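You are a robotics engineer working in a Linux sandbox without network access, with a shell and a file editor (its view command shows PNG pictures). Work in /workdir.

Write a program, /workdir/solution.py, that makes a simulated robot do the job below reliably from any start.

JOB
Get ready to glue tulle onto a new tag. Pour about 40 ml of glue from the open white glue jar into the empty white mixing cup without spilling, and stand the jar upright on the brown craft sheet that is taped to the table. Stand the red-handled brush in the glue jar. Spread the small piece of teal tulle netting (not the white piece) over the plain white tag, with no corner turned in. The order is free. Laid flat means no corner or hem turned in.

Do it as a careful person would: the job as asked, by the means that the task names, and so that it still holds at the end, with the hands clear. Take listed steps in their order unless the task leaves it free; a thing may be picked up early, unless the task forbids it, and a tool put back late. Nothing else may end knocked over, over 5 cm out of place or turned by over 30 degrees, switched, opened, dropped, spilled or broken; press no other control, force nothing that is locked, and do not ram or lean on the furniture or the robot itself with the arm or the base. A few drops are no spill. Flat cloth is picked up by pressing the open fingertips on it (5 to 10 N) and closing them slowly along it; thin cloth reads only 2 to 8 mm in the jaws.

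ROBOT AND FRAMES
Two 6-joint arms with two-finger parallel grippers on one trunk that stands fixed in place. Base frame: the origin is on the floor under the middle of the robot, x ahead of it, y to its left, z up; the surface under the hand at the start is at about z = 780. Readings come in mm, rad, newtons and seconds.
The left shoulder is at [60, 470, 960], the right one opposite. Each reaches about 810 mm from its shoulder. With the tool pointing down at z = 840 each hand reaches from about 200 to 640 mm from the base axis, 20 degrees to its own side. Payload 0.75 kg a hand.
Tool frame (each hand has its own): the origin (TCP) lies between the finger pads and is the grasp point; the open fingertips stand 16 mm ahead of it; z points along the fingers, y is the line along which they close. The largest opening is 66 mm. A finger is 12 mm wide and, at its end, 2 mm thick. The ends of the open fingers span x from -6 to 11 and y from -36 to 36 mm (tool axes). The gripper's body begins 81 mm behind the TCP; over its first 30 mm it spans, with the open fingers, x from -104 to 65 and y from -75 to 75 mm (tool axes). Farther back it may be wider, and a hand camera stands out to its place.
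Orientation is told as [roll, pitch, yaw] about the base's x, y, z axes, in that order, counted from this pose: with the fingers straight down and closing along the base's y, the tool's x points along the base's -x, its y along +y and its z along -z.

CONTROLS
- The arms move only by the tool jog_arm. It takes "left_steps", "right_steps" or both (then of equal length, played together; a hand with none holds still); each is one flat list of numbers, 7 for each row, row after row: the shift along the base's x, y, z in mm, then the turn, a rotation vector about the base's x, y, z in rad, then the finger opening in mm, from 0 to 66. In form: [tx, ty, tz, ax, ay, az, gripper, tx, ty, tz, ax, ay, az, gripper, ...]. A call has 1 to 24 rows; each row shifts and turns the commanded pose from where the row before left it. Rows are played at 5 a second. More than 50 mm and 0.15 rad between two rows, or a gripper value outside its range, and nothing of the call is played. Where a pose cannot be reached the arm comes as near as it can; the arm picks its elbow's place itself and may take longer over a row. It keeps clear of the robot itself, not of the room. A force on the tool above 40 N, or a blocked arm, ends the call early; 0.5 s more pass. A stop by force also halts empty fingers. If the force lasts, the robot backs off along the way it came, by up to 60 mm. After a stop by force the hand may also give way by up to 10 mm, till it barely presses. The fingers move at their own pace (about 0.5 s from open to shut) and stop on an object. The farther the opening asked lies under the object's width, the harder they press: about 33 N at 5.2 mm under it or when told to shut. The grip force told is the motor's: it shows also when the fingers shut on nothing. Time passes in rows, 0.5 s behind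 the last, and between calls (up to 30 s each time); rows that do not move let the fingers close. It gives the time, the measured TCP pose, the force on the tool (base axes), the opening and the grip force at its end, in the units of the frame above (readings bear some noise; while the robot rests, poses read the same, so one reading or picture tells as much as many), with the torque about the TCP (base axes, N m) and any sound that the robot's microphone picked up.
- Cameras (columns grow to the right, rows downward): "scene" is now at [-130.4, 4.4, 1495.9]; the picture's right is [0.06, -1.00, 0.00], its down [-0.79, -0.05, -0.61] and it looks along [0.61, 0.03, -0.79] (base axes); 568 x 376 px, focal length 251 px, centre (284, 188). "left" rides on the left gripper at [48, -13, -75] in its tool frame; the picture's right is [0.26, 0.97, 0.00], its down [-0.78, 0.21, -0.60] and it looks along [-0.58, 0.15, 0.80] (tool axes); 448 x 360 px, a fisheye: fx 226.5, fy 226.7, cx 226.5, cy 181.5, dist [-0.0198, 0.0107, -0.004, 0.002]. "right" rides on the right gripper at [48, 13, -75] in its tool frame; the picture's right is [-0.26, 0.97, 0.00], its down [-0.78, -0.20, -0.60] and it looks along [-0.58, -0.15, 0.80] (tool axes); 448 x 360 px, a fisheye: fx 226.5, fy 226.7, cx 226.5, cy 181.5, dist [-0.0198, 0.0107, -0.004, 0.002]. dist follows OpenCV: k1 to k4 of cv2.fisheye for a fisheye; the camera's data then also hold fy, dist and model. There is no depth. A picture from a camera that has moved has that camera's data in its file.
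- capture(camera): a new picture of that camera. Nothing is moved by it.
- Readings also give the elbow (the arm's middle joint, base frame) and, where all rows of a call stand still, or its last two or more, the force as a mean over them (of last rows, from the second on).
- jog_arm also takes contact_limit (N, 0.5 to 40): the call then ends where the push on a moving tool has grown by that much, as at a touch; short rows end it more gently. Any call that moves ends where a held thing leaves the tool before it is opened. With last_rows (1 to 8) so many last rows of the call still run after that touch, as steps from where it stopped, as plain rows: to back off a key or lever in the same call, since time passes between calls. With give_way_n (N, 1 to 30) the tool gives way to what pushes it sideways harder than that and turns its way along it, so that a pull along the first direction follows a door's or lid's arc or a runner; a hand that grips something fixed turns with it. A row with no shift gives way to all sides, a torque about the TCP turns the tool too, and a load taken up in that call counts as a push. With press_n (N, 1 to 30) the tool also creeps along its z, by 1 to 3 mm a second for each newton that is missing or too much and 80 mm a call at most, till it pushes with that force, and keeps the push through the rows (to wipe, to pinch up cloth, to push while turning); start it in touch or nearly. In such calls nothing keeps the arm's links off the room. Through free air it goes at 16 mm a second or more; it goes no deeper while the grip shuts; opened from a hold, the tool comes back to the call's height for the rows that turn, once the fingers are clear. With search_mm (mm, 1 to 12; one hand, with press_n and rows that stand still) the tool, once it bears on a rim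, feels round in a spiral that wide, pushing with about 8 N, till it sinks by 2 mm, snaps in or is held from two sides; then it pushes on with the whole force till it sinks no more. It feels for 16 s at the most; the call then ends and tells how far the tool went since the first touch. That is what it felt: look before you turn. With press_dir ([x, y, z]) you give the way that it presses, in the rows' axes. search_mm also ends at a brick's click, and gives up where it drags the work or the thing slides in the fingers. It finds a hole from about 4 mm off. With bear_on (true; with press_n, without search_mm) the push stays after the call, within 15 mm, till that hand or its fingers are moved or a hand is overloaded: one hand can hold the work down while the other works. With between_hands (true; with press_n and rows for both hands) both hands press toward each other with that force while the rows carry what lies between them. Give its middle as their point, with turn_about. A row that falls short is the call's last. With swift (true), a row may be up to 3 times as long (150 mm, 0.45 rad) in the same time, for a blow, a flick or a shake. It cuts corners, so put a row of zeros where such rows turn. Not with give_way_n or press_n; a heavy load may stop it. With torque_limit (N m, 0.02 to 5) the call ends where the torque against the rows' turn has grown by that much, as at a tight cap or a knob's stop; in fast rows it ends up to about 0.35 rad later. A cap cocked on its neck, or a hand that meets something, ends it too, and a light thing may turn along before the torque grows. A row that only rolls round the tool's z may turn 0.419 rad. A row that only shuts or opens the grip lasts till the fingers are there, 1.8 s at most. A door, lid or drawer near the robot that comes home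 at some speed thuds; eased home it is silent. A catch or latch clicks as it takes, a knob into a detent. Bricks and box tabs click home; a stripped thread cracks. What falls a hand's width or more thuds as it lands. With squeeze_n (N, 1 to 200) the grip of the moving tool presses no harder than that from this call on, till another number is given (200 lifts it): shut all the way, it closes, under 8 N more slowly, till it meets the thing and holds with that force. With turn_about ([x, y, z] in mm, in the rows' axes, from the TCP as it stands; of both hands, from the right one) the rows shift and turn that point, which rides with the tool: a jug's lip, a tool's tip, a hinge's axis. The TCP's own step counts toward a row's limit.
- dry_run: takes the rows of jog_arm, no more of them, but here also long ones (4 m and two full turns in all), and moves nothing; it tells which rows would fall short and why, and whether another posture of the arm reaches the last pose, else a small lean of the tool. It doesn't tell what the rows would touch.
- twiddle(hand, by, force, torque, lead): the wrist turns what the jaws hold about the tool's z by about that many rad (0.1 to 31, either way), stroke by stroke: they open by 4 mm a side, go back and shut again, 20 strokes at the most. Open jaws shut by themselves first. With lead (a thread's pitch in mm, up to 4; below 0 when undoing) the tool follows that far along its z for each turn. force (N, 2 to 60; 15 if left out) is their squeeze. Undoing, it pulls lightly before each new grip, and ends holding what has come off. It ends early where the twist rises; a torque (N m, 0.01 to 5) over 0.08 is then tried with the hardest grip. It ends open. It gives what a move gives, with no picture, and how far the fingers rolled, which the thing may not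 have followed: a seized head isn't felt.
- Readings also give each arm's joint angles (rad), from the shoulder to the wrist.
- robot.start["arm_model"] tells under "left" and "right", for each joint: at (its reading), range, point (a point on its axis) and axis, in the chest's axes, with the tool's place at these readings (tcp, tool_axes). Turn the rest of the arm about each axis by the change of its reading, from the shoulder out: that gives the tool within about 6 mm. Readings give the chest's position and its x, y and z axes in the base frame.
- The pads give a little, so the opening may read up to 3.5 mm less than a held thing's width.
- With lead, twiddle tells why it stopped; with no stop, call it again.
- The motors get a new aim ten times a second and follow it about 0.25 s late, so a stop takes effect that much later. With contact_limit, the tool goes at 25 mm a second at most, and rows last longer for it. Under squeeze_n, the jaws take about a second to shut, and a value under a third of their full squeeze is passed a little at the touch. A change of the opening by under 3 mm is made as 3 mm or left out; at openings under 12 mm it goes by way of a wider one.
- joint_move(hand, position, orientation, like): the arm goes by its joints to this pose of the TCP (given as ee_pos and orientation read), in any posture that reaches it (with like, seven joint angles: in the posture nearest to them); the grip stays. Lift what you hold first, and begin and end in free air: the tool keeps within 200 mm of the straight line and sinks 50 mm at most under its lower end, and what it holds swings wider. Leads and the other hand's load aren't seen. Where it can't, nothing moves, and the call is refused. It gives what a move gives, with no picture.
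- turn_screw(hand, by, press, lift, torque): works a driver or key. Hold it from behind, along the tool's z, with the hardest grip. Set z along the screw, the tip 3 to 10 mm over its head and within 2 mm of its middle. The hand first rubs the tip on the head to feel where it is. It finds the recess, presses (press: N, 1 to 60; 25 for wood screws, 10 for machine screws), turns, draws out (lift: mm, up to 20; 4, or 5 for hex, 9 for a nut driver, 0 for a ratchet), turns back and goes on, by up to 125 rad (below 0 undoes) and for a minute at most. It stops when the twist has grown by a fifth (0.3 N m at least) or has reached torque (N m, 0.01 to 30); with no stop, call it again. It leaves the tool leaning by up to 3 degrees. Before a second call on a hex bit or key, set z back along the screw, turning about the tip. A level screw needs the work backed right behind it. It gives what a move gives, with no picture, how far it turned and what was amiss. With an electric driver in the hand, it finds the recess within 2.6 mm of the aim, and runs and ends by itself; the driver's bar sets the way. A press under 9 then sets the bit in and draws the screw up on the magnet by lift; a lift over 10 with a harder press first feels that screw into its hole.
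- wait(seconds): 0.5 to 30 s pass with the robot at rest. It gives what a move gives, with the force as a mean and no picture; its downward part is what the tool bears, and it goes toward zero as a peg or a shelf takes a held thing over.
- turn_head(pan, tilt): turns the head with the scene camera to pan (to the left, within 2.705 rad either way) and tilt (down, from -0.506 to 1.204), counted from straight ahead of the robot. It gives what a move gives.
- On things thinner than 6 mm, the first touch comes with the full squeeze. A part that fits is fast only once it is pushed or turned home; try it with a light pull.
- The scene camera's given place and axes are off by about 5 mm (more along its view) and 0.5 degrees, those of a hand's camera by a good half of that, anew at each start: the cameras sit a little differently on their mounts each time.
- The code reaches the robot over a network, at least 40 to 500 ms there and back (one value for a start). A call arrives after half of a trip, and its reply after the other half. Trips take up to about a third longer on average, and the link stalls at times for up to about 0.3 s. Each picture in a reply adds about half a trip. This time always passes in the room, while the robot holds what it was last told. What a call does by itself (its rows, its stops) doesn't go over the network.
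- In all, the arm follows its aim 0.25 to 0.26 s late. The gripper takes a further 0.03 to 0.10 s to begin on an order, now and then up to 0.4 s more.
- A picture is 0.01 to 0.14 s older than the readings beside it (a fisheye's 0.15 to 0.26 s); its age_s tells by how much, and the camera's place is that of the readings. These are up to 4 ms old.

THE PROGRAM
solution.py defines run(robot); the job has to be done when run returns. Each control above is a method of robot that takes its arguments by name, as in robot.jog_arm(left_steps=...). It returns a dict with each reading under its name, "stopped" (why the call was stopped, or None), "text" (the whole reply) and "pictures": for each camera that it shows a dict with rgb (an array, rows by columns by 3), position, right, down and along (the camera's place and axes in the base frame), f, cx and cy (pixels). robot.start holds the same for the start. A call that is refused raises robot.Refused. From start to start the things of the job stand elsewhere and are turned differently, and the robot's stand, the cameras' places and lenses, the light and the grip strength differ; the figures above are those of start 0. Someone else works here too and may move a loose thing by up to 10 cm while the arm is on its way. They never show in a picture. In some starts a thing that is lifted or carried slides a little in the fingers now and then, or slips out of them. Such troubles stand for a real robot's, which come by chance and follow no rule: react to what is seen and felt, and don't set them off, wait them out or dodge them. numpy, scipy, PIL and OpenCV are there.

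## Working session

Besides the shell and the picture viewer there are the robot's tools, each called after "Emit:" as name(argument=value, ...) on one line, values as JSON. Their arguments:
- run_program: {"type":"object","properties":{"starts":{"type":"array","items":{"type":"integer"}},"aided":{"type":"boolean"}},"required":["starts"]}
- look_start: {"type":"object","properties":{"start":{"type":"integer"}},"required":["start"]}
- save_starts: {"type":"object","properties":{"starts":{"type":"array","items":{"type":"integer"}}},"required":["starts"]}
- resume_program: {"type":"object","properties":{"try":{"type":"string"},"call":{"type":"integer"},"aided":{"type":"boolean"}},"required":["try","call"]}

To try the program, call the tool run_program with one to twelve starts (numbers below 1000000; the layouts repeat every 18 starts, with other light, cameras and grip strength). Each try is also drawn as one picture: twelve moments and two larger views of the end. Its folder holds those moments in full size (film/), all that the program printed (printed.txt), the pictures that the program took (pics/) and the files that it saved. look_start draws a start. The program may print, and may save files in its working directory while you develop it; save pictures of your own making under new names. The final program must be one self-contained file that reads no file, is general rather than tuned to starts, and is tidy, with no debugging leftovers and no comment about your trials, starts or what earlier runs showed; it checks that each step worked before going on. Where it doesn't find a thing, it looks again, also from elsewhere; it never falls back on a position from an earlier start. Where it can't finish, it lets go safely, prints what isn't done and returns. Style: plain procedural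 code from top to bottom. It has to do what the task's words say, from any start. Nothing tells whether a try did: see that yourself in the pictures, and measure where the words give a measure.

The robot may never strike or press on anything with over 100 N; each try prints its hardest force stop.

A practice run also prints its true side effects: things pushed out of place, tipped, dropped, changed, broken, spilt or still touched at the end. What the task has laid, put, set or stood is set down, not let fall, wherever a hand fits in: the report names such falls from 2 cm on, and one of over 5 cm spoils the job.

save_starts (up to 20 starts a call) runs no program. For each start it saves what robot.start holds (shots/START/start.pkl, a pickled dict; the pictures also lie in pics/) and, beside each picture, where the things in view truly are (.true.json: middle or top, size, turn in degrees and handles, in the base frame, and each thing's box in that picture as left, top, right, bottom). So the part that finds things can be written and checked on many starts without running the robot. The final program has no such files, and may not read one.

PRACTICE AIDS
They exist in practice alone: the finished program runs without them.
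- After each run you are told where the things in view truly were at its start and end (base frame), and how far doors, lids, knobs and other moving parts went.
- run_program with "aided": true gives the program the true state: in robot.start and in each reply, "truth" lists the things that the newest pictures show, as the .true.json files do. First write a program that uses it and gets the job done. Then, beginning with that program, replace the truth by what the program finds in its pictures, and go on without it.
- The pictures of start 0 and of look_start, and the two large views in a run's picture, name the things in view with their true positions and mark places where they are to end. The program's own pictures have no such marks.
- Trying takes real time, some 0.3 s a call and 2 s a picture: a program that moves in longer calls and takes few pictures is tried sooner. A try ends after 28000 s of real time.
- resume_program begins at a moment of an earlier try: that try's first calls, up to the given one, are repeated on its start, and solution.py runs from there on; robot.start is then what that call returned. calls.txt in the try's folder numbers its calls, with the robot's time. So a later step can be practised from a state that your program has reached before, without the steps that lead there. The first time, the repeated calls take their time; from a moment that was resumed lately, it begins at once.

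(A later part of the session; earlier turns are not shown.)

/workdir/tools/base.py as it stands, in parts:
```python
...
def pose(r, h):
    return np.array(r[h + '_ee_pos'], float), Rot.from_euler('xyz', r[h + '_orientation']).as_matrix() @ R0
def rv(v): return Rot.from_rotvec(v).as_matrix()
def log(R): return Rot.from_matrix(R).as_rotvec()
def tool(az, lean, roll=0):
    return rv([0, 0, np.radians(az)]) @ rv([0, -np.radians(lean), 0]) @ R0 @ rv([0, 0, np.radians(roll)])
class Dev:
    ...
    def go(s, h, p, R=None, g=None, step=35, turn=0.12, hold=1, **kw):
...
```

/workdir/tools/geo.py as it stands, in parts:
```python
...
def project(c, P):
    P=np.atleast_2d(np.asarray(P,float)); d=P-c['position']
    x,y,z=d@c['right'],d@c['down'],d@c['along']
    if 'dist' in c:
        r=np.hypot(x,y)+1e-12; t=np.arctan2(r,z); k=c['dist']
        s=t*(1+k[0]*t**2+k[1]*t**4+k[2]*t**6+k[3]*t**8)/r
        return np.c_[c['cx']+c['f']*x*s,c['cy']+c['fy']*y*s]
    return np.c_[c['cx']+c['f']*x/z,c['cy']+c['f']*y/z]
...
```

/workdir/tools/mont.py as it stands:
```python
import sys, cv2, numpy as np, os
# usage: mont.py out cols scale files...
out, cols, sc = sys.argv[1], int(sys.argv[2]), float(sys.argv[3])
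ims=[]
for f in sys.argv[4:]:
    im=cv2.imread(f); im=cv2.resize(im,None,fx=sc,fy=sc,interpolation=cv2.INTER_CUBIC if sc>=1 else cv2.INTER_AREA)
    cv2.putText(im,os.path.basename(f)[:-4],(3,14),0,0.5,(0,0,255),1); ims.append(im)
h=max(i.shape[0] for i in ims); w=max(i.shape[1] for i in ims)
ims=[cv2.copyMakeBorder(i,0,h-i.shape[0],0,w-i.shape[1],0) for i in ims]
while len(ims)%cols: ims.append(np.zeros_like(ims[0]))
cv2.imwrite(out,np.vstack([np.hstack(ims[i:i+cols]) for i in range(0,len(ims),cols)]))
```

View /workdir/view/a.png

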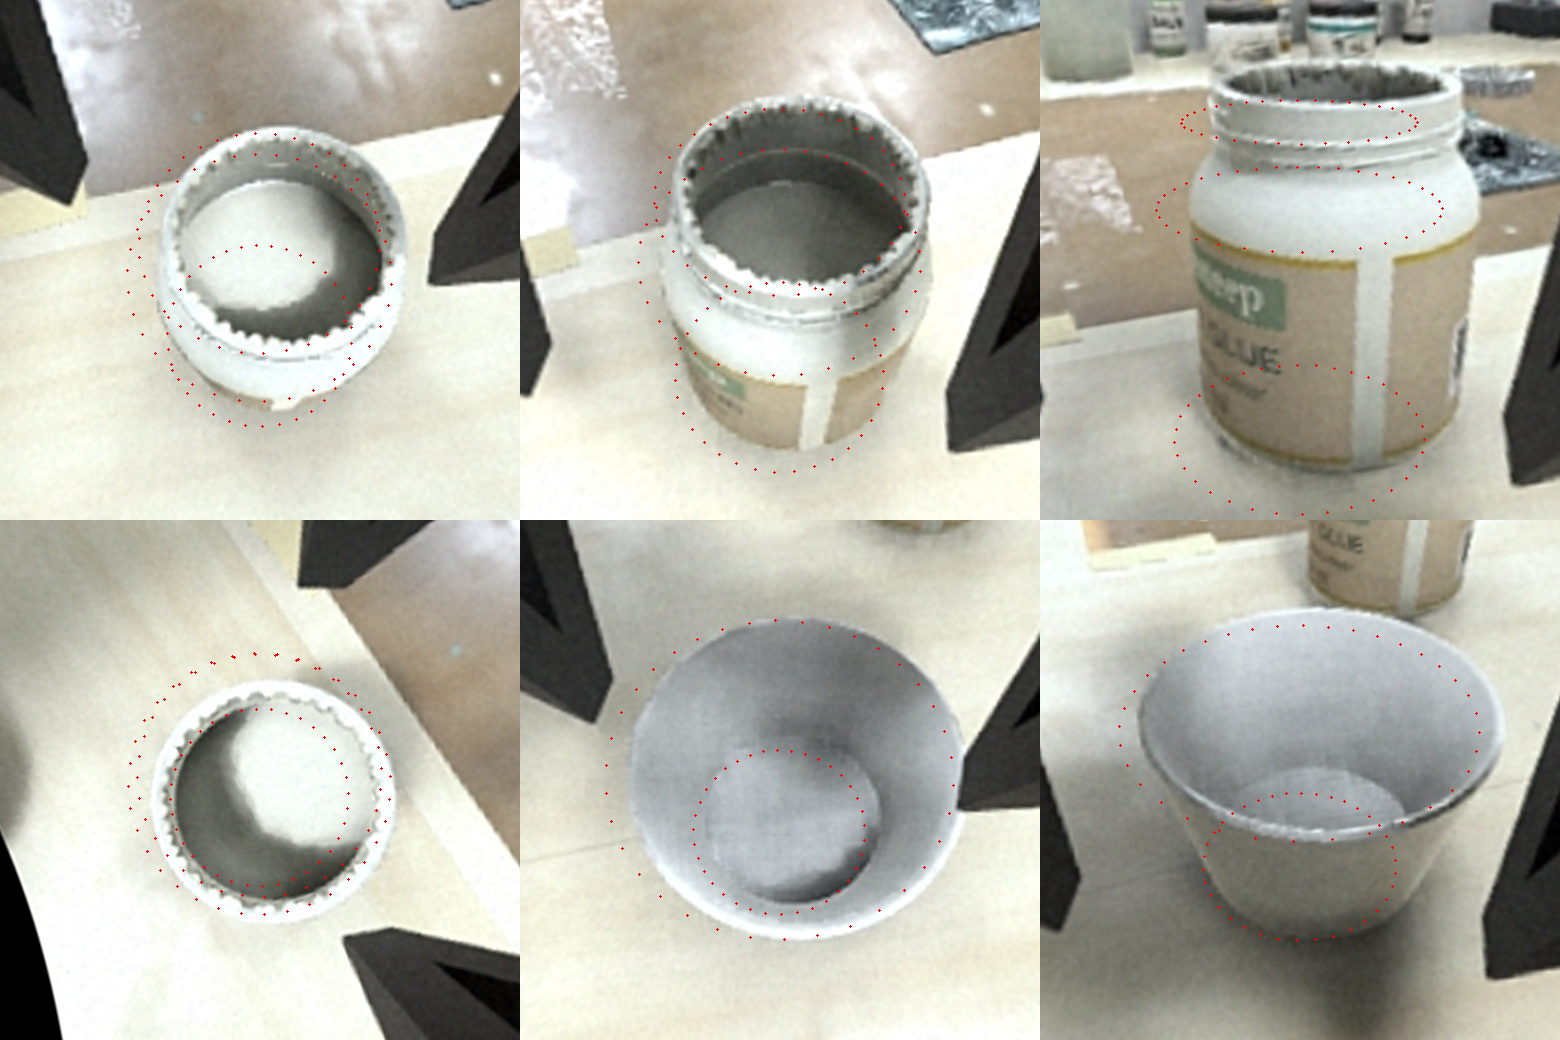

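```bash
cd /workdir; python3 - <<'E'
import sys; sys.path.insert(0,'/workdir/tools')
from geo import *
from base import *
np.set_printoptions(precision=2,suppress=True,linewidth=200)
ims=[]
for s in range(18):
    d=pickle.load(open(f'shots/{s}/start.pkl','rb'))
    o=[]
    for h in ('left','right'):
        c=d['pictures'][h]; p,R=pose(d,h)
        o+=[R.T@(c['position']-p),R.T@c['along'],R.T@c['right'],c['f'],c['cx'],c['cy']]
    print(s,*o[:6],'|',o[6],o[9],c['rgb'].shape)
    c=d['pictures']['left']; p,R=pose(d,'left'); im=c['rgb'][:,:,::-1].copy()
    for u in project(c,[p+R@np.array([x,y,16]) for x in (-6,6) for y in (-33,33)]+[p]): cv2.circle(im,(int(round(u[0])),int(round(u[1]))),2,(0,0,255),-1)
    ims.append(cv2.resize(im,None,fx=.7,fy=.7,interpolation=cv2.INTER_AREA))
cv2.imwrite('view/a.png',np.vstack([np.hstack(ims[i:i+6]) for i in (0,6,12)]))
E
```

```text
0 [ 49.12 -13.45 -74.04] [-0.58  0.15  0.8 ] [0.26 0.97 0.  ] 226.5 226.5 181.5 | [ 47.32  14.05 -74.97] 226.5 (360, 448, 3)
1 [ 48.87 -12.3  -74.36] [-0.58  0.15  0.8 ] [0.26 0.97 0.  ] 226.5 226.5 181.5 | [ 47.05  12.65 -74.75] 226.5 (360, 448, 3)
2 [ 46.89 -12.17 -74.06] [-0.58  0.15  0.8 ] [ 0.26  0.97 -0.  ] 226.5 226.5 181.5 | [ 49.22  11.5  -74.7 ] 226.5 (360, 448, 3)
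3 [ 49.52 -12.28 -74.09] [-0.58  0.15  0.8 ] [ 0.26  0.97 -0.  ] 226.5 226.5 181.5 | [ 47.19  13.25 -74.46] 226.5 (360, 448, 3)
4 [ 47.34 -13.2  -74.33] [-0.58  0.15  0.8 ] [ 0.25  0.97 -0.  ] 226.5 226.5 181.5 | [ 49.4   12.43 -74.82] 226.5 (360, 448, 3)
5 [ 48.22 -11.78 -74.1 ] [-0.58  0.15  0.8 ] [ 0.26  0.97 -0.  ] 226.5 226.5 181.5 | [ 47.13  11.92 -74.87] 226.5 (360, 448, 3)
6 [ 48.92 -12.48 -74.05] [-0.58  0.15  0.8 ] [ 0.26  0.97 -0.  ] 226.5 226.5 181.5 | [ 47.2   13.1  -74.73] 226.5 (360, 448, 3)
7 [ 47.94 -11.95 -74.14] [-0.58  0.15  0.8 ] [0.26 0.97 0.  ] 226.5 226.5 181.5 | [ 47.85  11.9  -74.91] 226.5 (360, 448, 3)
8 [ 48.07 -13.75 -74.3 ] [-0.58  0.15  0.8 ] [0.26 0.97 0.  ] 226.5 226.5 181.5 | [ 49.32  13.8  -74.83] 226.5 (360, 448, 3)
9 [ 47.14 -12.5  -74.23] [-0.58  0.15  0.8 ] [0.26 0.97 0.  ] 226.5 226.5 181.5 | [ 49.12  11.86 -74.88] 226.5 (360, 448, 3)
10 [ 47.49 -13.2  -73.92] [-0.58  0.15  0.8 ] [ 0.26  0.97 -0.  ] 226.5 226.5 181.5 | [ 49.37  12.31 -74.61] 226.5 (360, 448, 3)
11 [ 49.07 -13.35 -74.19] [-0.58  0.15  0.8 ] [0.26 0.97 0.  ] 226.5 226.5 181.5 | [ 47.9   13.99 -74.68] 226.5 (360, 448, 3)
12 [ 47.39 -11.83 -74.18] [-0.58  0.15  0.8 ] [0.26 0.97 0.  ] 226.5 226.5 181.5 | [ 48.2   11.45 -74.78] 226.5 (360, 448, 3)
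13 [ 48.4  -12.32 -74.73] [-0.58  0.15  0.8 ] [0.26 0.97 0.  ] 226.5 226.5 181.5 | [ 47.5   12.21 -74.78] 226.5 (360, 448, 3)
14 [ 48.8  -12.62 -74.42] [-0.58  0.15  0.8 ] [0.26 0.97 0.  ] 226.5 226.5 181.5 | [ 47.22  13.   -74.78] 226.5 (360, 448, 3)
15 [ 48.22 -11.68 -74.35] [-0.58  0.15  0.8 ] [0.26 0.97 0.  ] 226.5 226.5 181.5 | [ 47.32  12.11 -74.62] 226.5 (360, 448, 3)
16 [ 48.69 -12.5  -73.91] [-0.58  0.15  0.8 ] [0.26 0.97 0.  ] 226.5 226.5 181.5 | [ 47.04  13.2  -74.63] 226.5 (360, 448, 3)
17 [ 47.11 -12.88 -74.19] [-0.58  0.15  0.8 ] [ 0.26  0.97 -0.  ] 226.5 226.5 181.5 | [ 48.92  11.75 -74.73] 226.5 (360, 448, 3)
```

View /workdir/view/a.png

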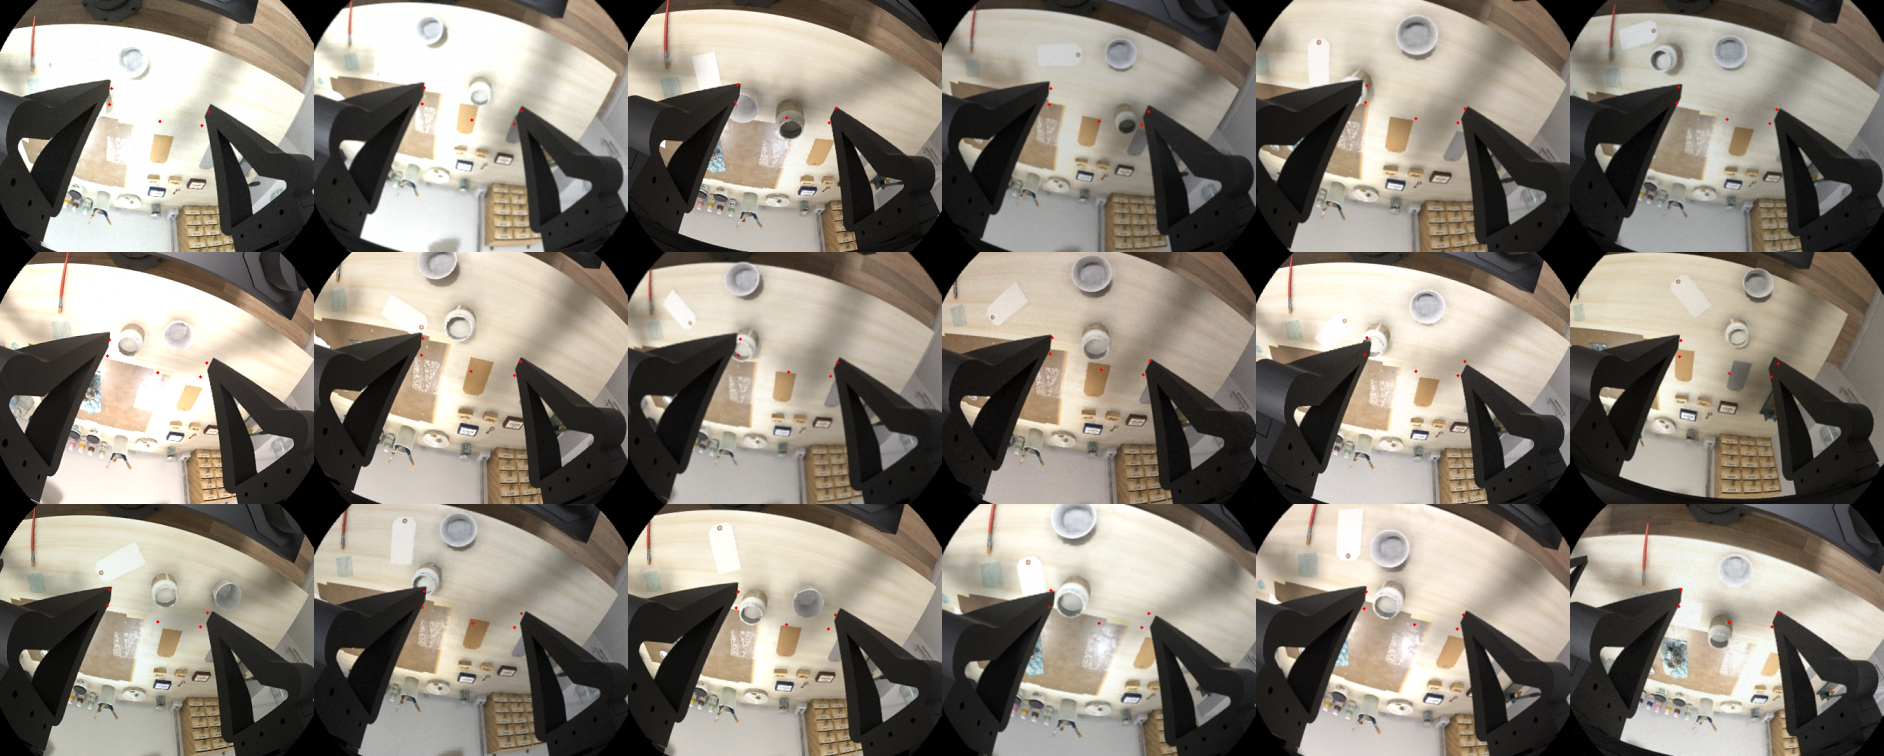

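```bash
cd /workdir; cat > tools/kin.py <<'E'
def rx(a): c, s = np.cos(a), np.sin(a); return np.array([[1, 0, 0], [0, c, -s], [0, s, c]])
def ry(a): c, s = np.cos(a), np.sin(a); return np.array([[c, 0, s], [0, 1, 0], [-s, 0, c]])
def rz(a): c, s = np.cos(a), np.sin(a); return np.array([[c, -s, 0], [s, c, 0], [0, 0, 1]])
SH = {'left': np.array([60., 470, 960]), 'right': np.array([60., -470, 960])}
SG = {'left': np.array([-1, 1, 1, -1, 1, -1.]), 'right': np.ones(6)}
L1, L2, L3 = 305.9, 300.0, 199.8
A1 = np.arctan2(60, 300)
LO = np.array([-3.054, -1.815, 0.035, -3.054, -1.833, -3.054]); HI = np.array([3.054, 1.222, 3.107, 3.054, 2.199, 3.054])
TOOL = ry(np.pi / 2)
def joints(r, h):
    return np.delete(np.array(r[h + '_joint angles']), 2) * SG[h]
def fk(h, q):
    A = rz(q[0]); e = SH[h] + A @ ry(q[1] + A1) @ [0, 0, L1]
    B = A @ ry(q[1] + q[2] - np.pi / 2); w = e + B @ [L2, 0, 0]
    R = B @ rx(q[3]) @ ry(q[4]) @ rx(q[5]) @ TOOL
    return w + L3 * R[:, 2], R
def ik(h, p, R, near=None):
    w = np.asarray(p, float) - L3 * R[:, 2] - SH[h]
    r, d = np.hypot(w[0], w[1]), np.linalg.norm(w)
    if d > L1 + L2: return None
    q0 = np.arctan2(w[1], w[0])
    up = np.arctan2(r, w[2]) - np.arccos((L1**2 + d * d - L2**2) / (2 * L1 * d))
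    bend = np.arccos((d * d - L1**2 - L2**2) / (2 * L1 * L2))
    q1, q2 = up - A1, bend + A1
    W = (rz(q0) @ ry(q1 + q2 - np.pi / 2)).T @ R @ TOOL.T
    out = []
    for s in (1, -1):
        out.append(np.array([q0, q1, q2, np.arctan2(s * W[1, 0], -s * W[2, 0]), s * np.arccos(np.clip(W[0, 0], -1, 1)), np.arctan2(s * W[0, 1], s * W[0, 2])]))
    if near is None: return out[0]
    return min(out, key=lambda q: np.abs(q - near).sum())
E
python3 - <<'E'
import sys; sys.path.insert(0,'/workdir/tools')
from geo import *
from base import *
exec(open('tools/kin.py').read())
np.set_printoptions(precision=3,suppress=True,linewidth=200)
L=pickle.load(open('runs/002_start0/log.pkl','rb'))
for tag,r in L[::3]:
    if 't' not in r: continue
    for h in ('left','right'):
        q=joints(r,h); p,R=pose(r,h); p2,R2=fk(h,q)
        print(h,p2-p,log(R2@R.T),ik(h,p,R,q)-q)
E
cat > tools/e2.py <<'E'
def run(robot):
    D = Dev(robot); out = []
    rng = np.random.default_rng(0)
    D.go('right', [330, -330, 1050], tool(0, 0))
    def mv(p, R, **kw):
        r = D.go('left', p, R, **kw); q = joints(r, 'left'); out.append((ik('left', p, R, q), q, r)); return r
    p = np.array([480, 260, 930.]); R = tool(-25, 20)
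    mv(p, R)
    for d in ([0, 0, -2], [0, 0, 2], [2, 0, 0], [-2, 0, 0], [0, 2, 0], [0, -2, 0]):
        for i in range(12):
            p = p + d; mv(p, R)
    for ax in range(3):
        for s in (1, -1):
            for i in range(6):
                R = R @ rv(np.eye(3)[ax] * s * 0.01); mv(p, R)
    mv(p + [0, 0, 40], R); 
    for i in range(4): mv(p + [0, 0, 40], R)
    for i in range(25):
        p = np.array([rng.uniform(330, 560), rng.uniform(50, 450), rng.uniform(930, 1000)])
        az = np.degrees(np.arctan2(p[1] - 470, p[0] - 60))
        mv(p, tool(az + rng.uniform(-20, 20), rng.uniform(12, 40)), hold=2)
    pickle.dump(out, open('out.pkl', 'wb'))
E
cat tools/base.py tools/kin.py tools/e2.py | sed 's/^        print(h, .t.*$/        pass/' > solution.py
```

```text
left [ 0.285 -0.122  0.047] [ 0. -0. -0.] [ 0.    -0.001  0.001 -0.     0.    -0.   ]
right [ 0.577  0.239 -0.355] [-0.001  0.001  0.002] [-0.    -0.003  0.002  0.001  0.     0.001]
left [ 0.341 -0.007 -0.575] [ 0.001  0.001 -0.001] [-0.    -0.003  0.002 -0.    -0.001 -0.001]
right [ 0.201  0.455 -0.131] [0.    0.    0.003] [-0.001 -0.001  0.001 -0.001  0.     0.002]
left [ 0.309 -0.349 -0.04 ] [ 0.002  0.    -0.002] [ 0.002 -0.002  0.002 -0.002 -0.001  0.001]
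right [ 0.163 -0.045  0.494] [ 0.001 -0.001  0.001] [ 0.001  0.001  0.001 -0.001  0.     0.001]
left [0.647 0.218 0.098] [0.001 0.001 0.001] [-0.001 -0.003  0.002 -0.001 -0.001  0.001]
right [0.278 0.114 0.101] [-0.001  0.001  0.002] [-0.    -0.002  0.002  0.    -0.001  0.001]
left [ 0.221 -0.105 -0.233] [-0.001  0.002  0.   ] [-0.    -0.002  0.001  0.001 -0.001 -0.   ]
right [ 0.576 -0.009  0.166] [-0.001  0.001  0.001] [ 0.001 -0.002  0.004 -0.001 -0.003  0.003]
```

Emit:
run_program(starts=[0])

```text
start 0: the program ran to its end; ended at 192 s after 140 calls; force stops 0; side effects: none; picture: runs/003_start0/film.png
truly, at the start (base frame, mm): glue jar middle [492.0, 261.0, 822.0], turned 80.0 degrees; mixing cup middle [362.0, 340.0, 805.0], turned 40.0 degrees; craft sheet top [740.0, 120.0, 780.0], turned -90.0 degrees; glue brush middle [338.0, -5.0, 785.0], turned -90.0 degrees; tulle piece middle [490.0, -1.0, 783.0], its own corners [[450.0, 30.0, 780.0], [461.0, -42.0, 781.0], [530.0, -34.0, 781.0], [518.0, 41.0, 782.0]], 99% lying open; white chipboard tag top [370.0, 116.0, 781.0], turned -138.0 degrees; white chipboard tag middle [370.0, 116.0, 781.0], turned -138.0 degrees
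truly, at the end (base frame, mm): glue jar middle [492.0, 261.0, 822.0], turned 80.0 degrees; mixing cup middle [362.0, 340.0, 805.0], turned 40.0 degrees; craft sheet top [740.0, 120.0, 780.0], turned -90.0 degrees; glue brush middle [338.0, -5.0, 785.0], turned -90.0 degrees; tulle piece middle [490.0, -1.0, 783.0], its own corners [[450.0, 30.0, 780.0], [461.0, -42.0, 781.0], [530.0, -34.0, 781.0], [518.0, 41.0, 782.0]], 99% lying open; white chipboard tag top [370.0, 116.0, 781.0], turned -138.0 degrees; white chipboard tag middle [370.0, 116.0, 781.0], turned -138.0 degrees; tulle piece middle [688.0, 341.0, 783.0], its own corners [[625.0, 386.0, 781.0], [628.0, 288.0, 781.0], [750.0, 288.0, 781.0], [747.0, 395.0, 782.0]], 92% lying open; decorated tag middle [736.0, 99.0, 792.0], turned -87.0 degrees; brown chipboard tag middle [650.0, 480.0, 781.0], turned -87.0 degrees; heat tool middle [647.0, -429.0, 805.0], turned -65.0 degrees
```

```bash
cd /workdir; python3 -c "import matplotlib" ; cat > tools/plot.py <<'E'
import numpy as np, cv2
COL=[(200,0,0),(0,150,0),(0,0,220),(180,120,0),(160,0,160),(0,150,170),(0,0,0)]
def plot(series,w=900,h=200,title='',x=None,dots=False):
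    im=np.full((h,w,3),255,np.uint8)
    S=[np.asarray(s,float) for s in series]; lo=min(np.nanmin(s) for s in S); hi=max(np.nanmax(s) for s in S)+1e-9
    X=[np.arange(len(s)) if x is None else np.asarray(x[i] if isinstance(x,list) else x,float) for i,s in enumerate(S)]
    xl=min(v.min() for v in X); xh=max(v.max() for v in X)+1e-9
    fy=lambda v:h-14-(v-lo)/(hi-lo)*(h-28); fx=lambda v:50+(v-xl)/(xh-xl)*(w-60)
    for v in np.linspace(lo,hi,5):
        cv2.line(im,(50,int(fy(v))),(w,int(fy(v))),(225,225,225)); cv2.putText(im,f'{v:.3g}',(0,int(fy(v))+4),0,0.38,(0,0,0))
    for v in np.linspace(xl,xh,9):
        cv2.line(im,(int(fx(v)),0),(int(fx(v)),h-14),(235,235,235)); cv2.putText(im,f'{v:.3g}',(int(fx(v))-12,h-2),0,0.38,(0,0,0))
    for i,s in enumerate(S):
        ok=np.isfinite(s); P=np.c_[fx(X[i][ok]),fy(s[ok])].astype(np.int32)
        if dots:
            for u in P: cv2.circle(im,tuple(int(a) for a in u),2,COL[i%7],-1)
        else: cv2.polylines(im,[P],False,COL[i%7],1,cv2.LINE_AA)
    cv2.putText(im,title,(55,12),0,0.45,(0,0,0)); return im
E
python3 - <<'E'
import sys; sys.path.insert(0,'/workdir/tools')
from geo import *
from base import *
from plot import *
exec(open('tools/kin.py').read())
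np.set_printoptions(precision=3,suppress=True,linewidth=200)
O=pickle.load(open('runs/003_start0/out.pkl','rb'))
qc=np.array([o[0] for o in O]); qm=np.array([ik('left',*pose(o[2],'left'),o[1]) for o in O])
ims=[]
for j in range(6):
    ims.append(np.hstack([plot([1000*(qc[:114,j]-qc[0,j]),1000*(qm[:114,j]-qc[0,j])],w=700,h=160,title=f'j{j} cmd, meas'),plot([1000*(qc[:,j]-qm[:,j]),20*np.sign(np.r_[0,np.diff(qc[:,j])])],w=800,h=160,title='lag')]))
cv2.imwrite('view/a.png',np.vstack(ims))
E
```

```text
Traceback (most recent call last):
  File "<string>", line 1, in <module>
    import matplotlib
ModuleNotFoundError: No module named 'matplotlib'
```

View /workdir/view/a.png

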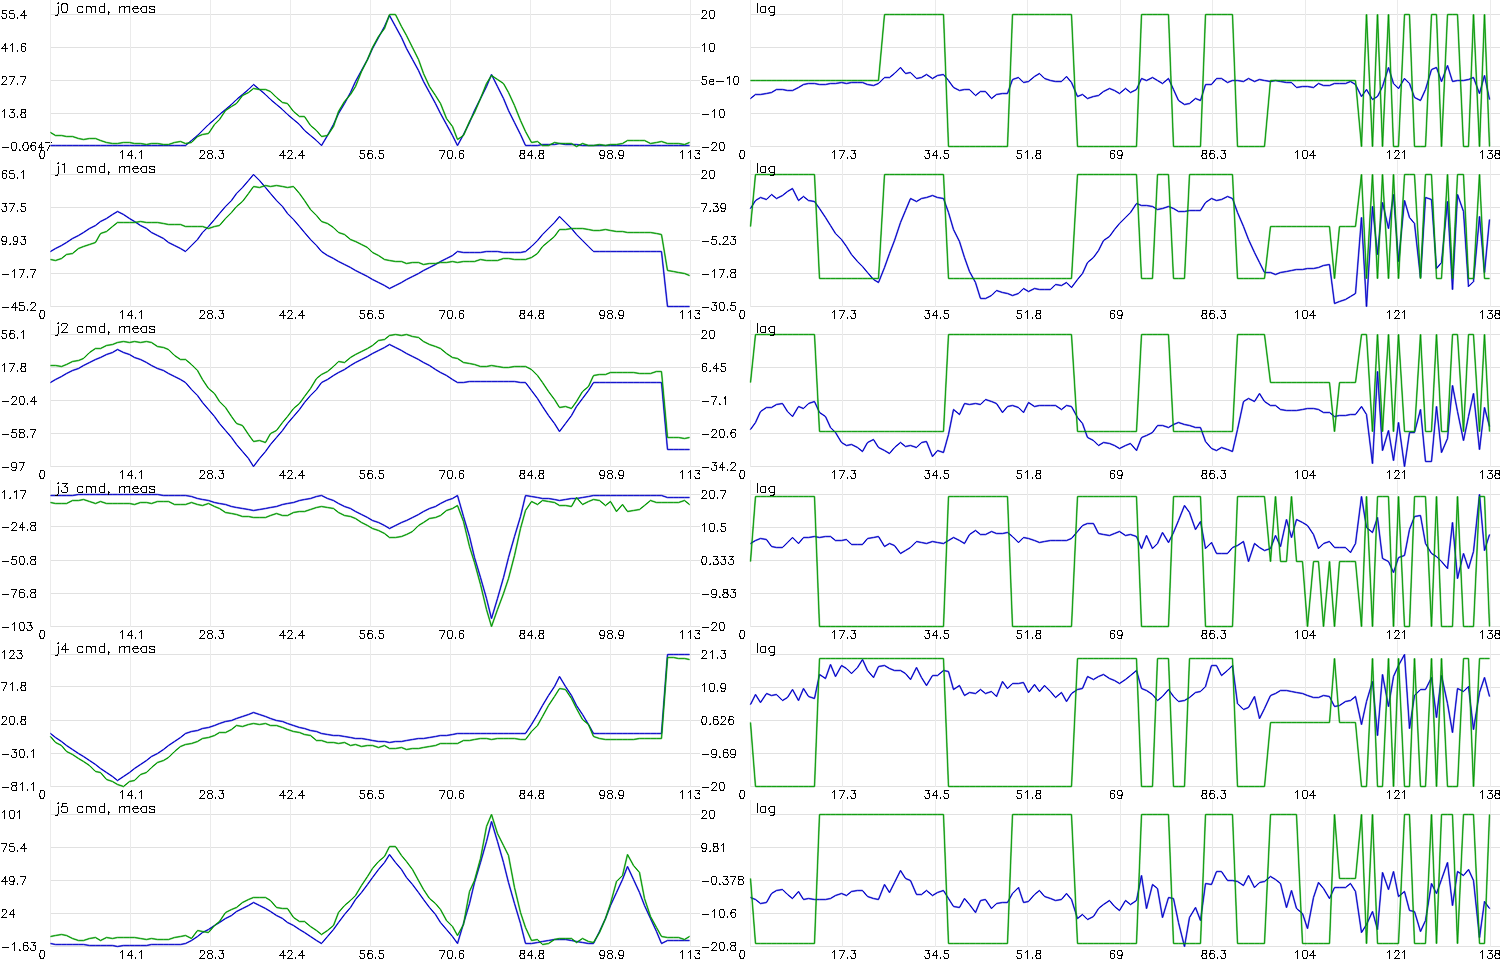

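```bash
cd /workdir; cat >> tools/kin.py <<'E'
def jac(h, q):
    p, R = fk(h, q); J = np.zeros((6, 6))
    for j in range(6):
        p2, R2 = fk(h, q + 1e-5 * np.eye(6)[j]); J[:, j] = np.r_[(p2 - p) / 1000, log(R2 @ R.T)] / 1e-5
    return J
E
python3 - <<'E'
import sys; sys.path.insert(0,'/workdir/tools')
from geo import *
from base import *
from plot import *
exec(open('tools/kin.py').read())
np.set_printoptions(precision=3,suppress=True,linewidth=200)
O=pickle.load(open('runs/003_start0/out.pkl','rb'))
qc=np.array([o[0] for o in O]); qm=np.array([ik('left',*pose(o[2],'left'),o[1]) for o in O])
tau=np.array([jac('left',q).T@np.r_[o[2]['left_contact_force'],o[2]['left_torque']] for q,o in zip(qm,O)])
ims=[]
for j in range(6):
    lag=1000*(qc[:,j]-qm[:,j]); k=np.polyfit(tau[:,j],lag,1); print(j,k,np.std(lag-np.polyval(k,tau[:,j])))
    ims.append(np.hstack([plot([lag[:114],lag[114:]],x=[tau[:114,j],tau[114:,j]],w=500,h=160,dots=True,title=f'j{j} lag vs tau'),plot([tau[:,j]],w=800,h=160,title='tau')]))
cv2.imwrite('view/a.png',np.vstack(ims))
E
```

```text
0 [-2.737 -1.588] 2.1202012927337077
1 [-1.867 -4.525] 13.622677799790896
2 [ -1.695 -16.084] 3.824270030436109
3 [3.221 6.466] 3.8592172827128466
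4 [ 0.701 10.288] 4.353836419102889
5 [23.48  -5.726] 4.413693856806024
```

View /workdir/view/a.png

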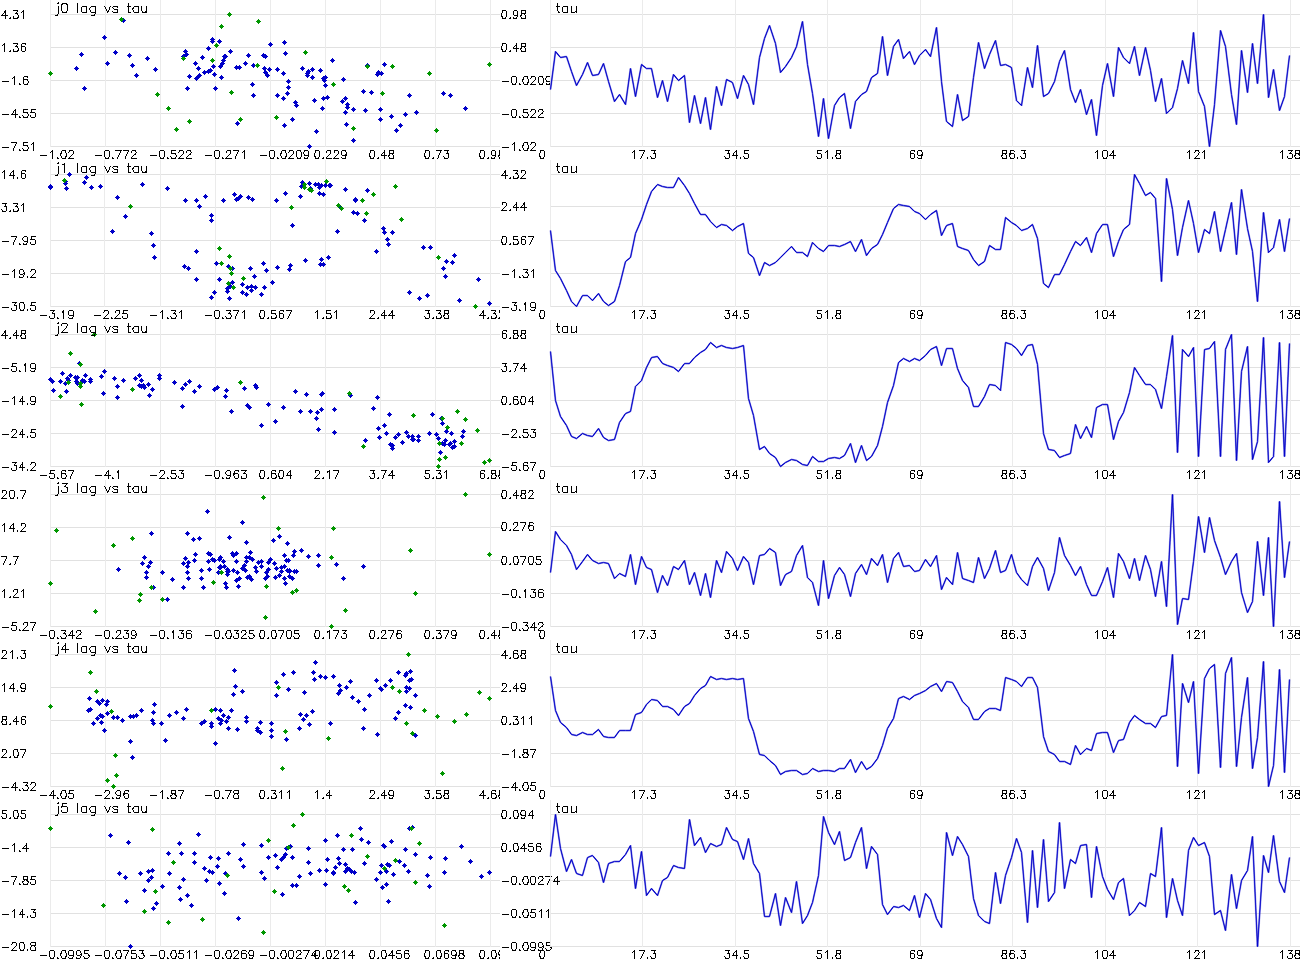

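```bash
cd /workdir; python3 - <<'E'
import sys; sys.path.insert(0,'/workdir/tools')
from geo import *
from base import *
from plot import *
exec(open('tools/kin.py').read())
np.set_printoptions(precision=3,suppress=True,linewidth=200)
O=pickle.load(open('runs/003_start0/out.pkl','rb'))
qc=np.array([o[0] for o in O]); qm=np.array([ik('left',*pose(o[2],'left'),o[1]) for o in O])
tau=[]
for q,o in zip(qm,O):
    p,R=fk('left',q); F=np.array(o[2]['left_contact_force'])
    tau.append(jac('left',q).T@np.r_[F,np.cross(-L3*R[:,2]/1000,F)])
tau=np.array(tau)
ims=[]
for j in range(3):
    lag=1000*(qc[:,j]-qm[:,j]); k=np.polyfit(tau[:,j],lag,1); print(j,k,np.std(lag-np.polyval(k,tau[:,j])))
    ims.append(np.hstack([plot([lag[:114],lag[114:]],x=[tau[:114,j],tau[114:,j]],w=500,h=160,dots=True,title=f'j{j} lag vs tau'),plot([tau[:,j]],w=800,h=160,title='tau')]))
cv2.imwrite('view/a.png',np.vstack(ims))
E
```

```text
0 [-4.265 -1.521] 1.977028980606731
1 [-6.599 -2.506] 3.6724217117358773
2 [ -3.367 -15.687] 4.107002979129757
```

View /workdir/view/a.png

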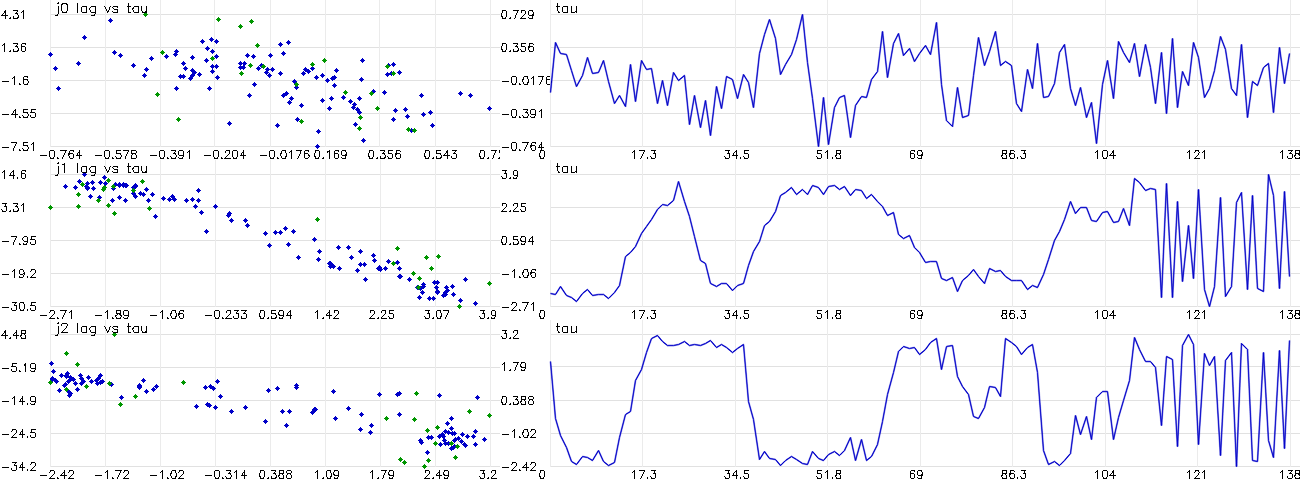

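```bash
cd /workdir; mkdir -p src
cat > src/00_head.py <<'E'
"""Pour 40 ml of glue, stand the jar on the craft sheet with the brush in it, spread the tulle on the tag."""
import cv2
import numpy as np
from scipy.ndimage import gaussian_filter1d
from scipy.optimize import least_squares
from scipy.spatial.transform import Rotation

TABLE = 780.0
UP = np.array([0.0, 0.0, 1.0])
STATE = {}


class Unfinished(Exception):
    """A step that can't be done; its text says why."""


E
cat > src/10_arm.py <<'E'
# ---------------------------------------------------------------- arm geometry

SHOULDER = {'left': np.array([60.0, 470.0, 960.0]), 'right': np.array([60.0, -470.0, 960.0])}
JOINT_SIGN = {'left': np.array([-1, 1, 1, -1, 1, -1]), 'right': np.ones(6)}
UPPER_ARM, FOREARM, HAND = 305.9, 300.0, 199.8
ELBOW_OFFSET = np.arctan2(60.0, 300.0)
JOINT_LOW = np.array([-3.054, -1.815, 0.035, -3.054, -1.833, -3.054])
JOINT_HIGH = np.array([3.054, 1.222, 3.107, 3.054, 2.199, 3.054])
JOINT_LAG = np.array([0.0025, 0.015, 0.008, 0.001, 0.003, 0.003])
FINGERS_DOWN = np.diag([-1.0, 1.0, -1.0])


def rx(a):
    return np.array([[1, 0, 0], [0, np.cos(a), -np.sin(a)], [0, np.sin(a), np.cos(a)]])


def ry(a):
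    return np.array([[np.cos(a), 0, np.sin(a)], [0, 1, 0], [-np.sin(a), 0, np.cos(a)]])


def rz(a):
    return np.array([[np.cos(a), -np.sin(a), 0], [np.sin(a), np.cos(a), 0], [0, 0, 1]])


def turn(vector):
    return Rotation.from_rotvec(vector).as_matrix()


def turn_of(matrix):
    return Rotation.from_matrix(matrix).as_rotvec()


def unit(v):
    return np.asarray(v, float) / np.linalg.norm(v)


def heading(angle):
    return np.array([np.cos(angle), np.sin(angle), 0.0])


def bearing(hand, point):
    """Direction of a point as seen from the shoulder."""
    return np.arctan2(point[1] - SHOULDER[hand][1], point[0] - SHOULDER[hand][0])


def attitude(azimuth, lean, roll=0.0):
    """Tool axes with the fingers leaning from the vertical toward an azimuth."""
    return rz(azimuth) @ ry(-lean) @ FINGERS_DOWN @ rz(roll)


def forward(hand, q):
    waist = rz(q[0])
    elbow = SHOULDER[hand] + UPPER_ARM * (waist @ ry(q[1] + ELBOW_OFFSET))[:, 2]
    forearm = waist @ ry(q[1] + q[2] - np.pi / 2)
    axes = forearm @ rx(q[3]) @ ry(q[4]) @ rx(q[5]) @ ry(np.pi / 2)
    return elbow + FOREARM * forearm[:, 0] + HAND * axes[:, 2], axes


def inverse(hand, position, axes, near=None):
    """Joint angles for a pose (the wrist posture nearest to `near`), or None out of reach."""
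    wrist = position - HAND * axes[:, 2] - SHOULDER[hand]
    span = np.linalg.norm(wrist)
    if not 60 < span < UPPER_ARM + FOREARM - 1:
        return None
    waist = np.arctan2(wrist[1], wrist[0])
    shoulder = (np.arctan2(np.hypot(wrist[0], wrist[1]), wrist[2]) - ELBOW_OFFSET
                - np.arccos((UPPER_ARM ** 2 + span ** 2 - FOREARM ** 2) / (2 * UPPER_ARM * span)))
    elbow = ELBOW_OFFSET + np.arccos((span ** 2 - UPPER_ARM ** 2 - FOREARM ** 2) / (2 * UPPER_ARM * FOREARM))
    w = (rz(waist) @ ry(shoulder + elbow - np.pi / 2)).T @ axes @ ry(-np.pi / 2)
    postures = [np.array([waist, shoulder, elbow, np.arctan2(s * w[1, 0], -s * w[2, 0]),
                          s * np.arccos(np.clip(w[0, 0], -1, 1)), np.arctan2(s * w[0, 1], s * w[0, 2])])
                for s in (1, -1)]
    return postures[0] if near is None else min(postures, key=lambda q: np.abs(q - near).sum())


def line(start, end, step=24.0, twist=0.09):
    """Poses along the straight way between two poses, without the first."""
    shift, rotation = end[0] - start[0], turn_of(end[1] @ start[1].T)
    count = max(1, int(np.ceil(max(np.linalg.norm(shift) / step, np.linalg.norm(rotation) / twist))))
    return [(start[0] + shift * f, turn(rotation * f) @ start[1]) for f in np.arange(1, count + 1) / count]


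# ---------------------------------------------------------------- moving

def reading(name):
    return np.array(STATE['reply'][name], float)


def pose(hand):
    return reading(hand + '_ee_pos'), Rotation.from_euler('xyz', reading(hand + '_orientation')).as_matrix() @ FINGERS_DOWN


def joints(hand):
    measured = np.delete(reading(hand + '_joint angles'), 2) * JOINT_SIGN[hand]
    exact = inverse(hand, *pose(hand), near=measured)
    return measured if exact is None or np.abs(exact - measured).max() > 0.03 else exact


def jog(robot, hand, rows, **options):
    """Play rows of shift and turn with the present grip; returns why they stopped, or None."""
    for first in range(0, len(rows), 24):
        steps = [float(v) for row in rows[first:first + 24] for v in (*row, STATE['grip'][hand])]
        STATE['reply'] = robot.jog_arm(**{hand + '_steps': steps}, **options)
        if STATE['reply']['stopped']:
            break
    return STATE['reply']['stopped']


def follow(robot, hand, poses, **options):
    """Go through poses, leading each joint by the lag that its friction causes."""
    q, lag = joints(hand), STATE['lag'][hand]
    last, turning, rows = forward(hand, q + lag), q, []
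    for position, axes in poses:
        q = inverse(hand, position, axes, near=q)
        if q is None:
            raise Unfinished('a pose is out of reach')
        moving = np.abs(q - turning) > 0.002
        lag = np.where(moving, np.sign(q - turning) * JOINT_LAG, lag)
        turning = np.where(moving, q, turning)
        for aim in line(last, forward(hand, q + lag), 48.0, 0.145):
            rows.append(np.r_[aim[0] - last[0], turn_of(aim[1] @ last[1].T)])
            last = aim
    STATE['lag'][hand] = lag
    return jog(robot, hand, rows, **options)


def move(robot, hand, position, axes, within=None, step=24.0, twist=0.09):
    """Go straight to a pose; with `within` (mm), correct until the readings are that near."""
    goal = np.array(position, float), axes
    stopped = follow(robot, hand, line(pose(hand), goal, step, twist))
    for _ in range(4 if within else 0):
        now = pose(hand)
        if stopped or (np.linalg.norm(now[0] - goal[0]) < within and np.linalg.norm(turn_of(now[1] @ axes.T)) < 0.02):
            break
        stopped = follow(robot, hand, line(now, goal))
    return stopped


def grip(robot, hand, width, rows=2, **options):
    STATE['grip'][hand] = width
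    jog(robot, hand, [np.zeros(6)] * rows, **options)
    return float(reading(hand + '_gripper_width'))


E
cat > src/20_cam.py <<'E'
# ---------------------------------------------------------------- pictures

def look(robot, camera):
    return robot.capture(camera=camera)['pictures'][camera]


def project(picture, points):
    """Pixels (column, row) of points in the base frame."""
    d = np.asarray(points, float) - picture['position']
    x, y, z = d @ picture['right'], d @ picture['down'], d @ picture['along']
    if 'dist' in picture:
        off = np.hypot(x, y) + 1e-9
        angle = np.arctan2(off, z)
        scale = angle * np.polyval([*picture['dist'][::-1], 1.0], angle ** 2) / off
    else:
        scale = 1 / np.maximum(z, 1e-6)
    return np.stack([picture['cx'] + picture['f'] * x * scale,
                     picture['cy'] + picture.get('fy', picture['f']) * y * scale], -1)


def rays(picture, pixels):
    """Unit directions, in the base frame, of pixels."""
    pixels = np.asarray(pixels, float)
    x = (pixels[..., 0] - picture['cx']) / picture['f']
    y = (pixels[..., 1] - picture['cy']) / picture.get('fy', picture['f'])
    off = np.hypot(x, y) + 1e-9
    angle = off if 'dist' in picture else np.arctan(off)
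    for _ in range(6 if 'dist' in picture else 0):
        angle = off / np.polyval([*picture['dist'][::-1], 1.0], angle ** 2)
    local = np.stack([x / off * np.sin(angle), y / off * np.sin(angle), np.cos(angle)], -1)
    return local @ np.array([picture['right'], picture['down'], picture['along']])


def sample(picture, points, image=None):
    """The picture's values at a 2-D array of points; NaN outside the picture."""
    image = picture['rgb'] if image is None else image
    pixels = project(picture, points).astype(np.float32)
    return cv2.remap(image.astype(np.float32), pixels[..., 0], pixels[..., 1], cv2.INTER_LINEAR,
                     borderMode=cv2.BORDER_CONSTANT, borderValue=[np.nan] * 3)


def grid(middle, half, cell, height):
    """Points of a level square round `middle`; x grows with the column, y with the row."""
    steps = np.arange(-half, half + cell / 2, cell)
    x, y = np.meshgrid(middle[0] + steps, middle[1] + steps)
    return np.dstack([x, y, np.full_like(x, height)])


E
cat > src/dev.py <<'E'
import pickle
LOG = []
np.set_printoptions(precision=1, suppress=True, linewidth=200)
D = np.radians
def look(robot, camera, tag=''):
    r = robot.capture(camera=camera); pic = r['pictures'][camera]
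    LOG.append(dict(tag=tag, camera=camera, pic=dict(pic), reply={k: v for k, v in STATE['reply'].items() if k not in ('pictures', 'text', 'arm_model')}, truth=r.get('truth')))
    if r.get('truth'): STATE['truth'] = r['truth']
    return pic
def truth(name, things=None):
    for t in things or STATE['truth']:
        if t['name'] == name and ('centre' in t or name == 'craft sheet'): return t
def begin(robot):
    STATE.update(reply=robot.start, grip={h: 66.0 if robot.start[h + '_gripper_width'] > 62 else (0.0 if robot.start[h + '_grip_force'] > 3 else robot.start[h + '_gripper_width']) for h in SHOULDER}, lag={h: np.zeros(6) for h in SHOULDER}, truth=robot.start.get('truth'))
def show(hand, tag='', goal=None):
    p, R = pose(hand)
    print(tag, 't', STATE['reply']['t'], 'p', p, '' if goal is None else f'err {p - goal[0]} {np.degrees(turn_of(R @ goal[1].T))}', 'q', np.degrees(joints(hand)).round(), 'F', reading(hand + '_contact_force'), 'w', reading(hand + '_gripper_width'), reading(hand + '_grip_force'), STATE['reply']['stopped'] or '')
def run(robot):
    begin(robot)
    try:
        trial(robot)
    finally:
        pickle.dump(LOG, open('log.pkl', 'wb'))
E
cat > tools/e3.py <<'E'
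def trial(robot):
    jar = np.array(truth('glue jar')['centre']); jar[2] = 857
    move(robot, 'right', [300, -480, 1050], attitude(0, 0))
    move(robot, 'left', [300, 560, 1080], attitude(0.3, 0))
    for pan, tilt in ((0.2, 1.0), (0.2, 0.8), (0.2, 0.6), (0.2, 0.4)):
        STATE['reply'] = robot.turn_head(pan=pan, tilt=tilt); print(list(STATE['reply'].get('pictures', {}))); look(robot, 'scene')
    R = attitude(bearing('left', jar) - D(70), D(42), np.pi)
    print(np.degrees(inverse('left', jar, R)))
    for dz in (110, 70, 40, 25):
        g = jar + UP * dz, R
        move(robot, 'left', *g); show('left', 'first', g)
        move(robot, 'left', *g, within=1.0); show('left', 'then', g)
        look(robot, 'left', f'jar{dz}')
    look(robot, 'scene')
    for d in ([5, 0, 0], [0, 5, 0], [-5, 0, 0], [0, -5, 0], [0, 0, 5], [0, 0, 0]):
        g = jar + UP * 25 + d, R
        move(robot, 'left', *g); show('left', 'small', g)
E
cat src/00_head.py src/10_arm.py src/20_cam.py src/dev.py tools/e3.py > solution.py
```

```text
(no output)
```

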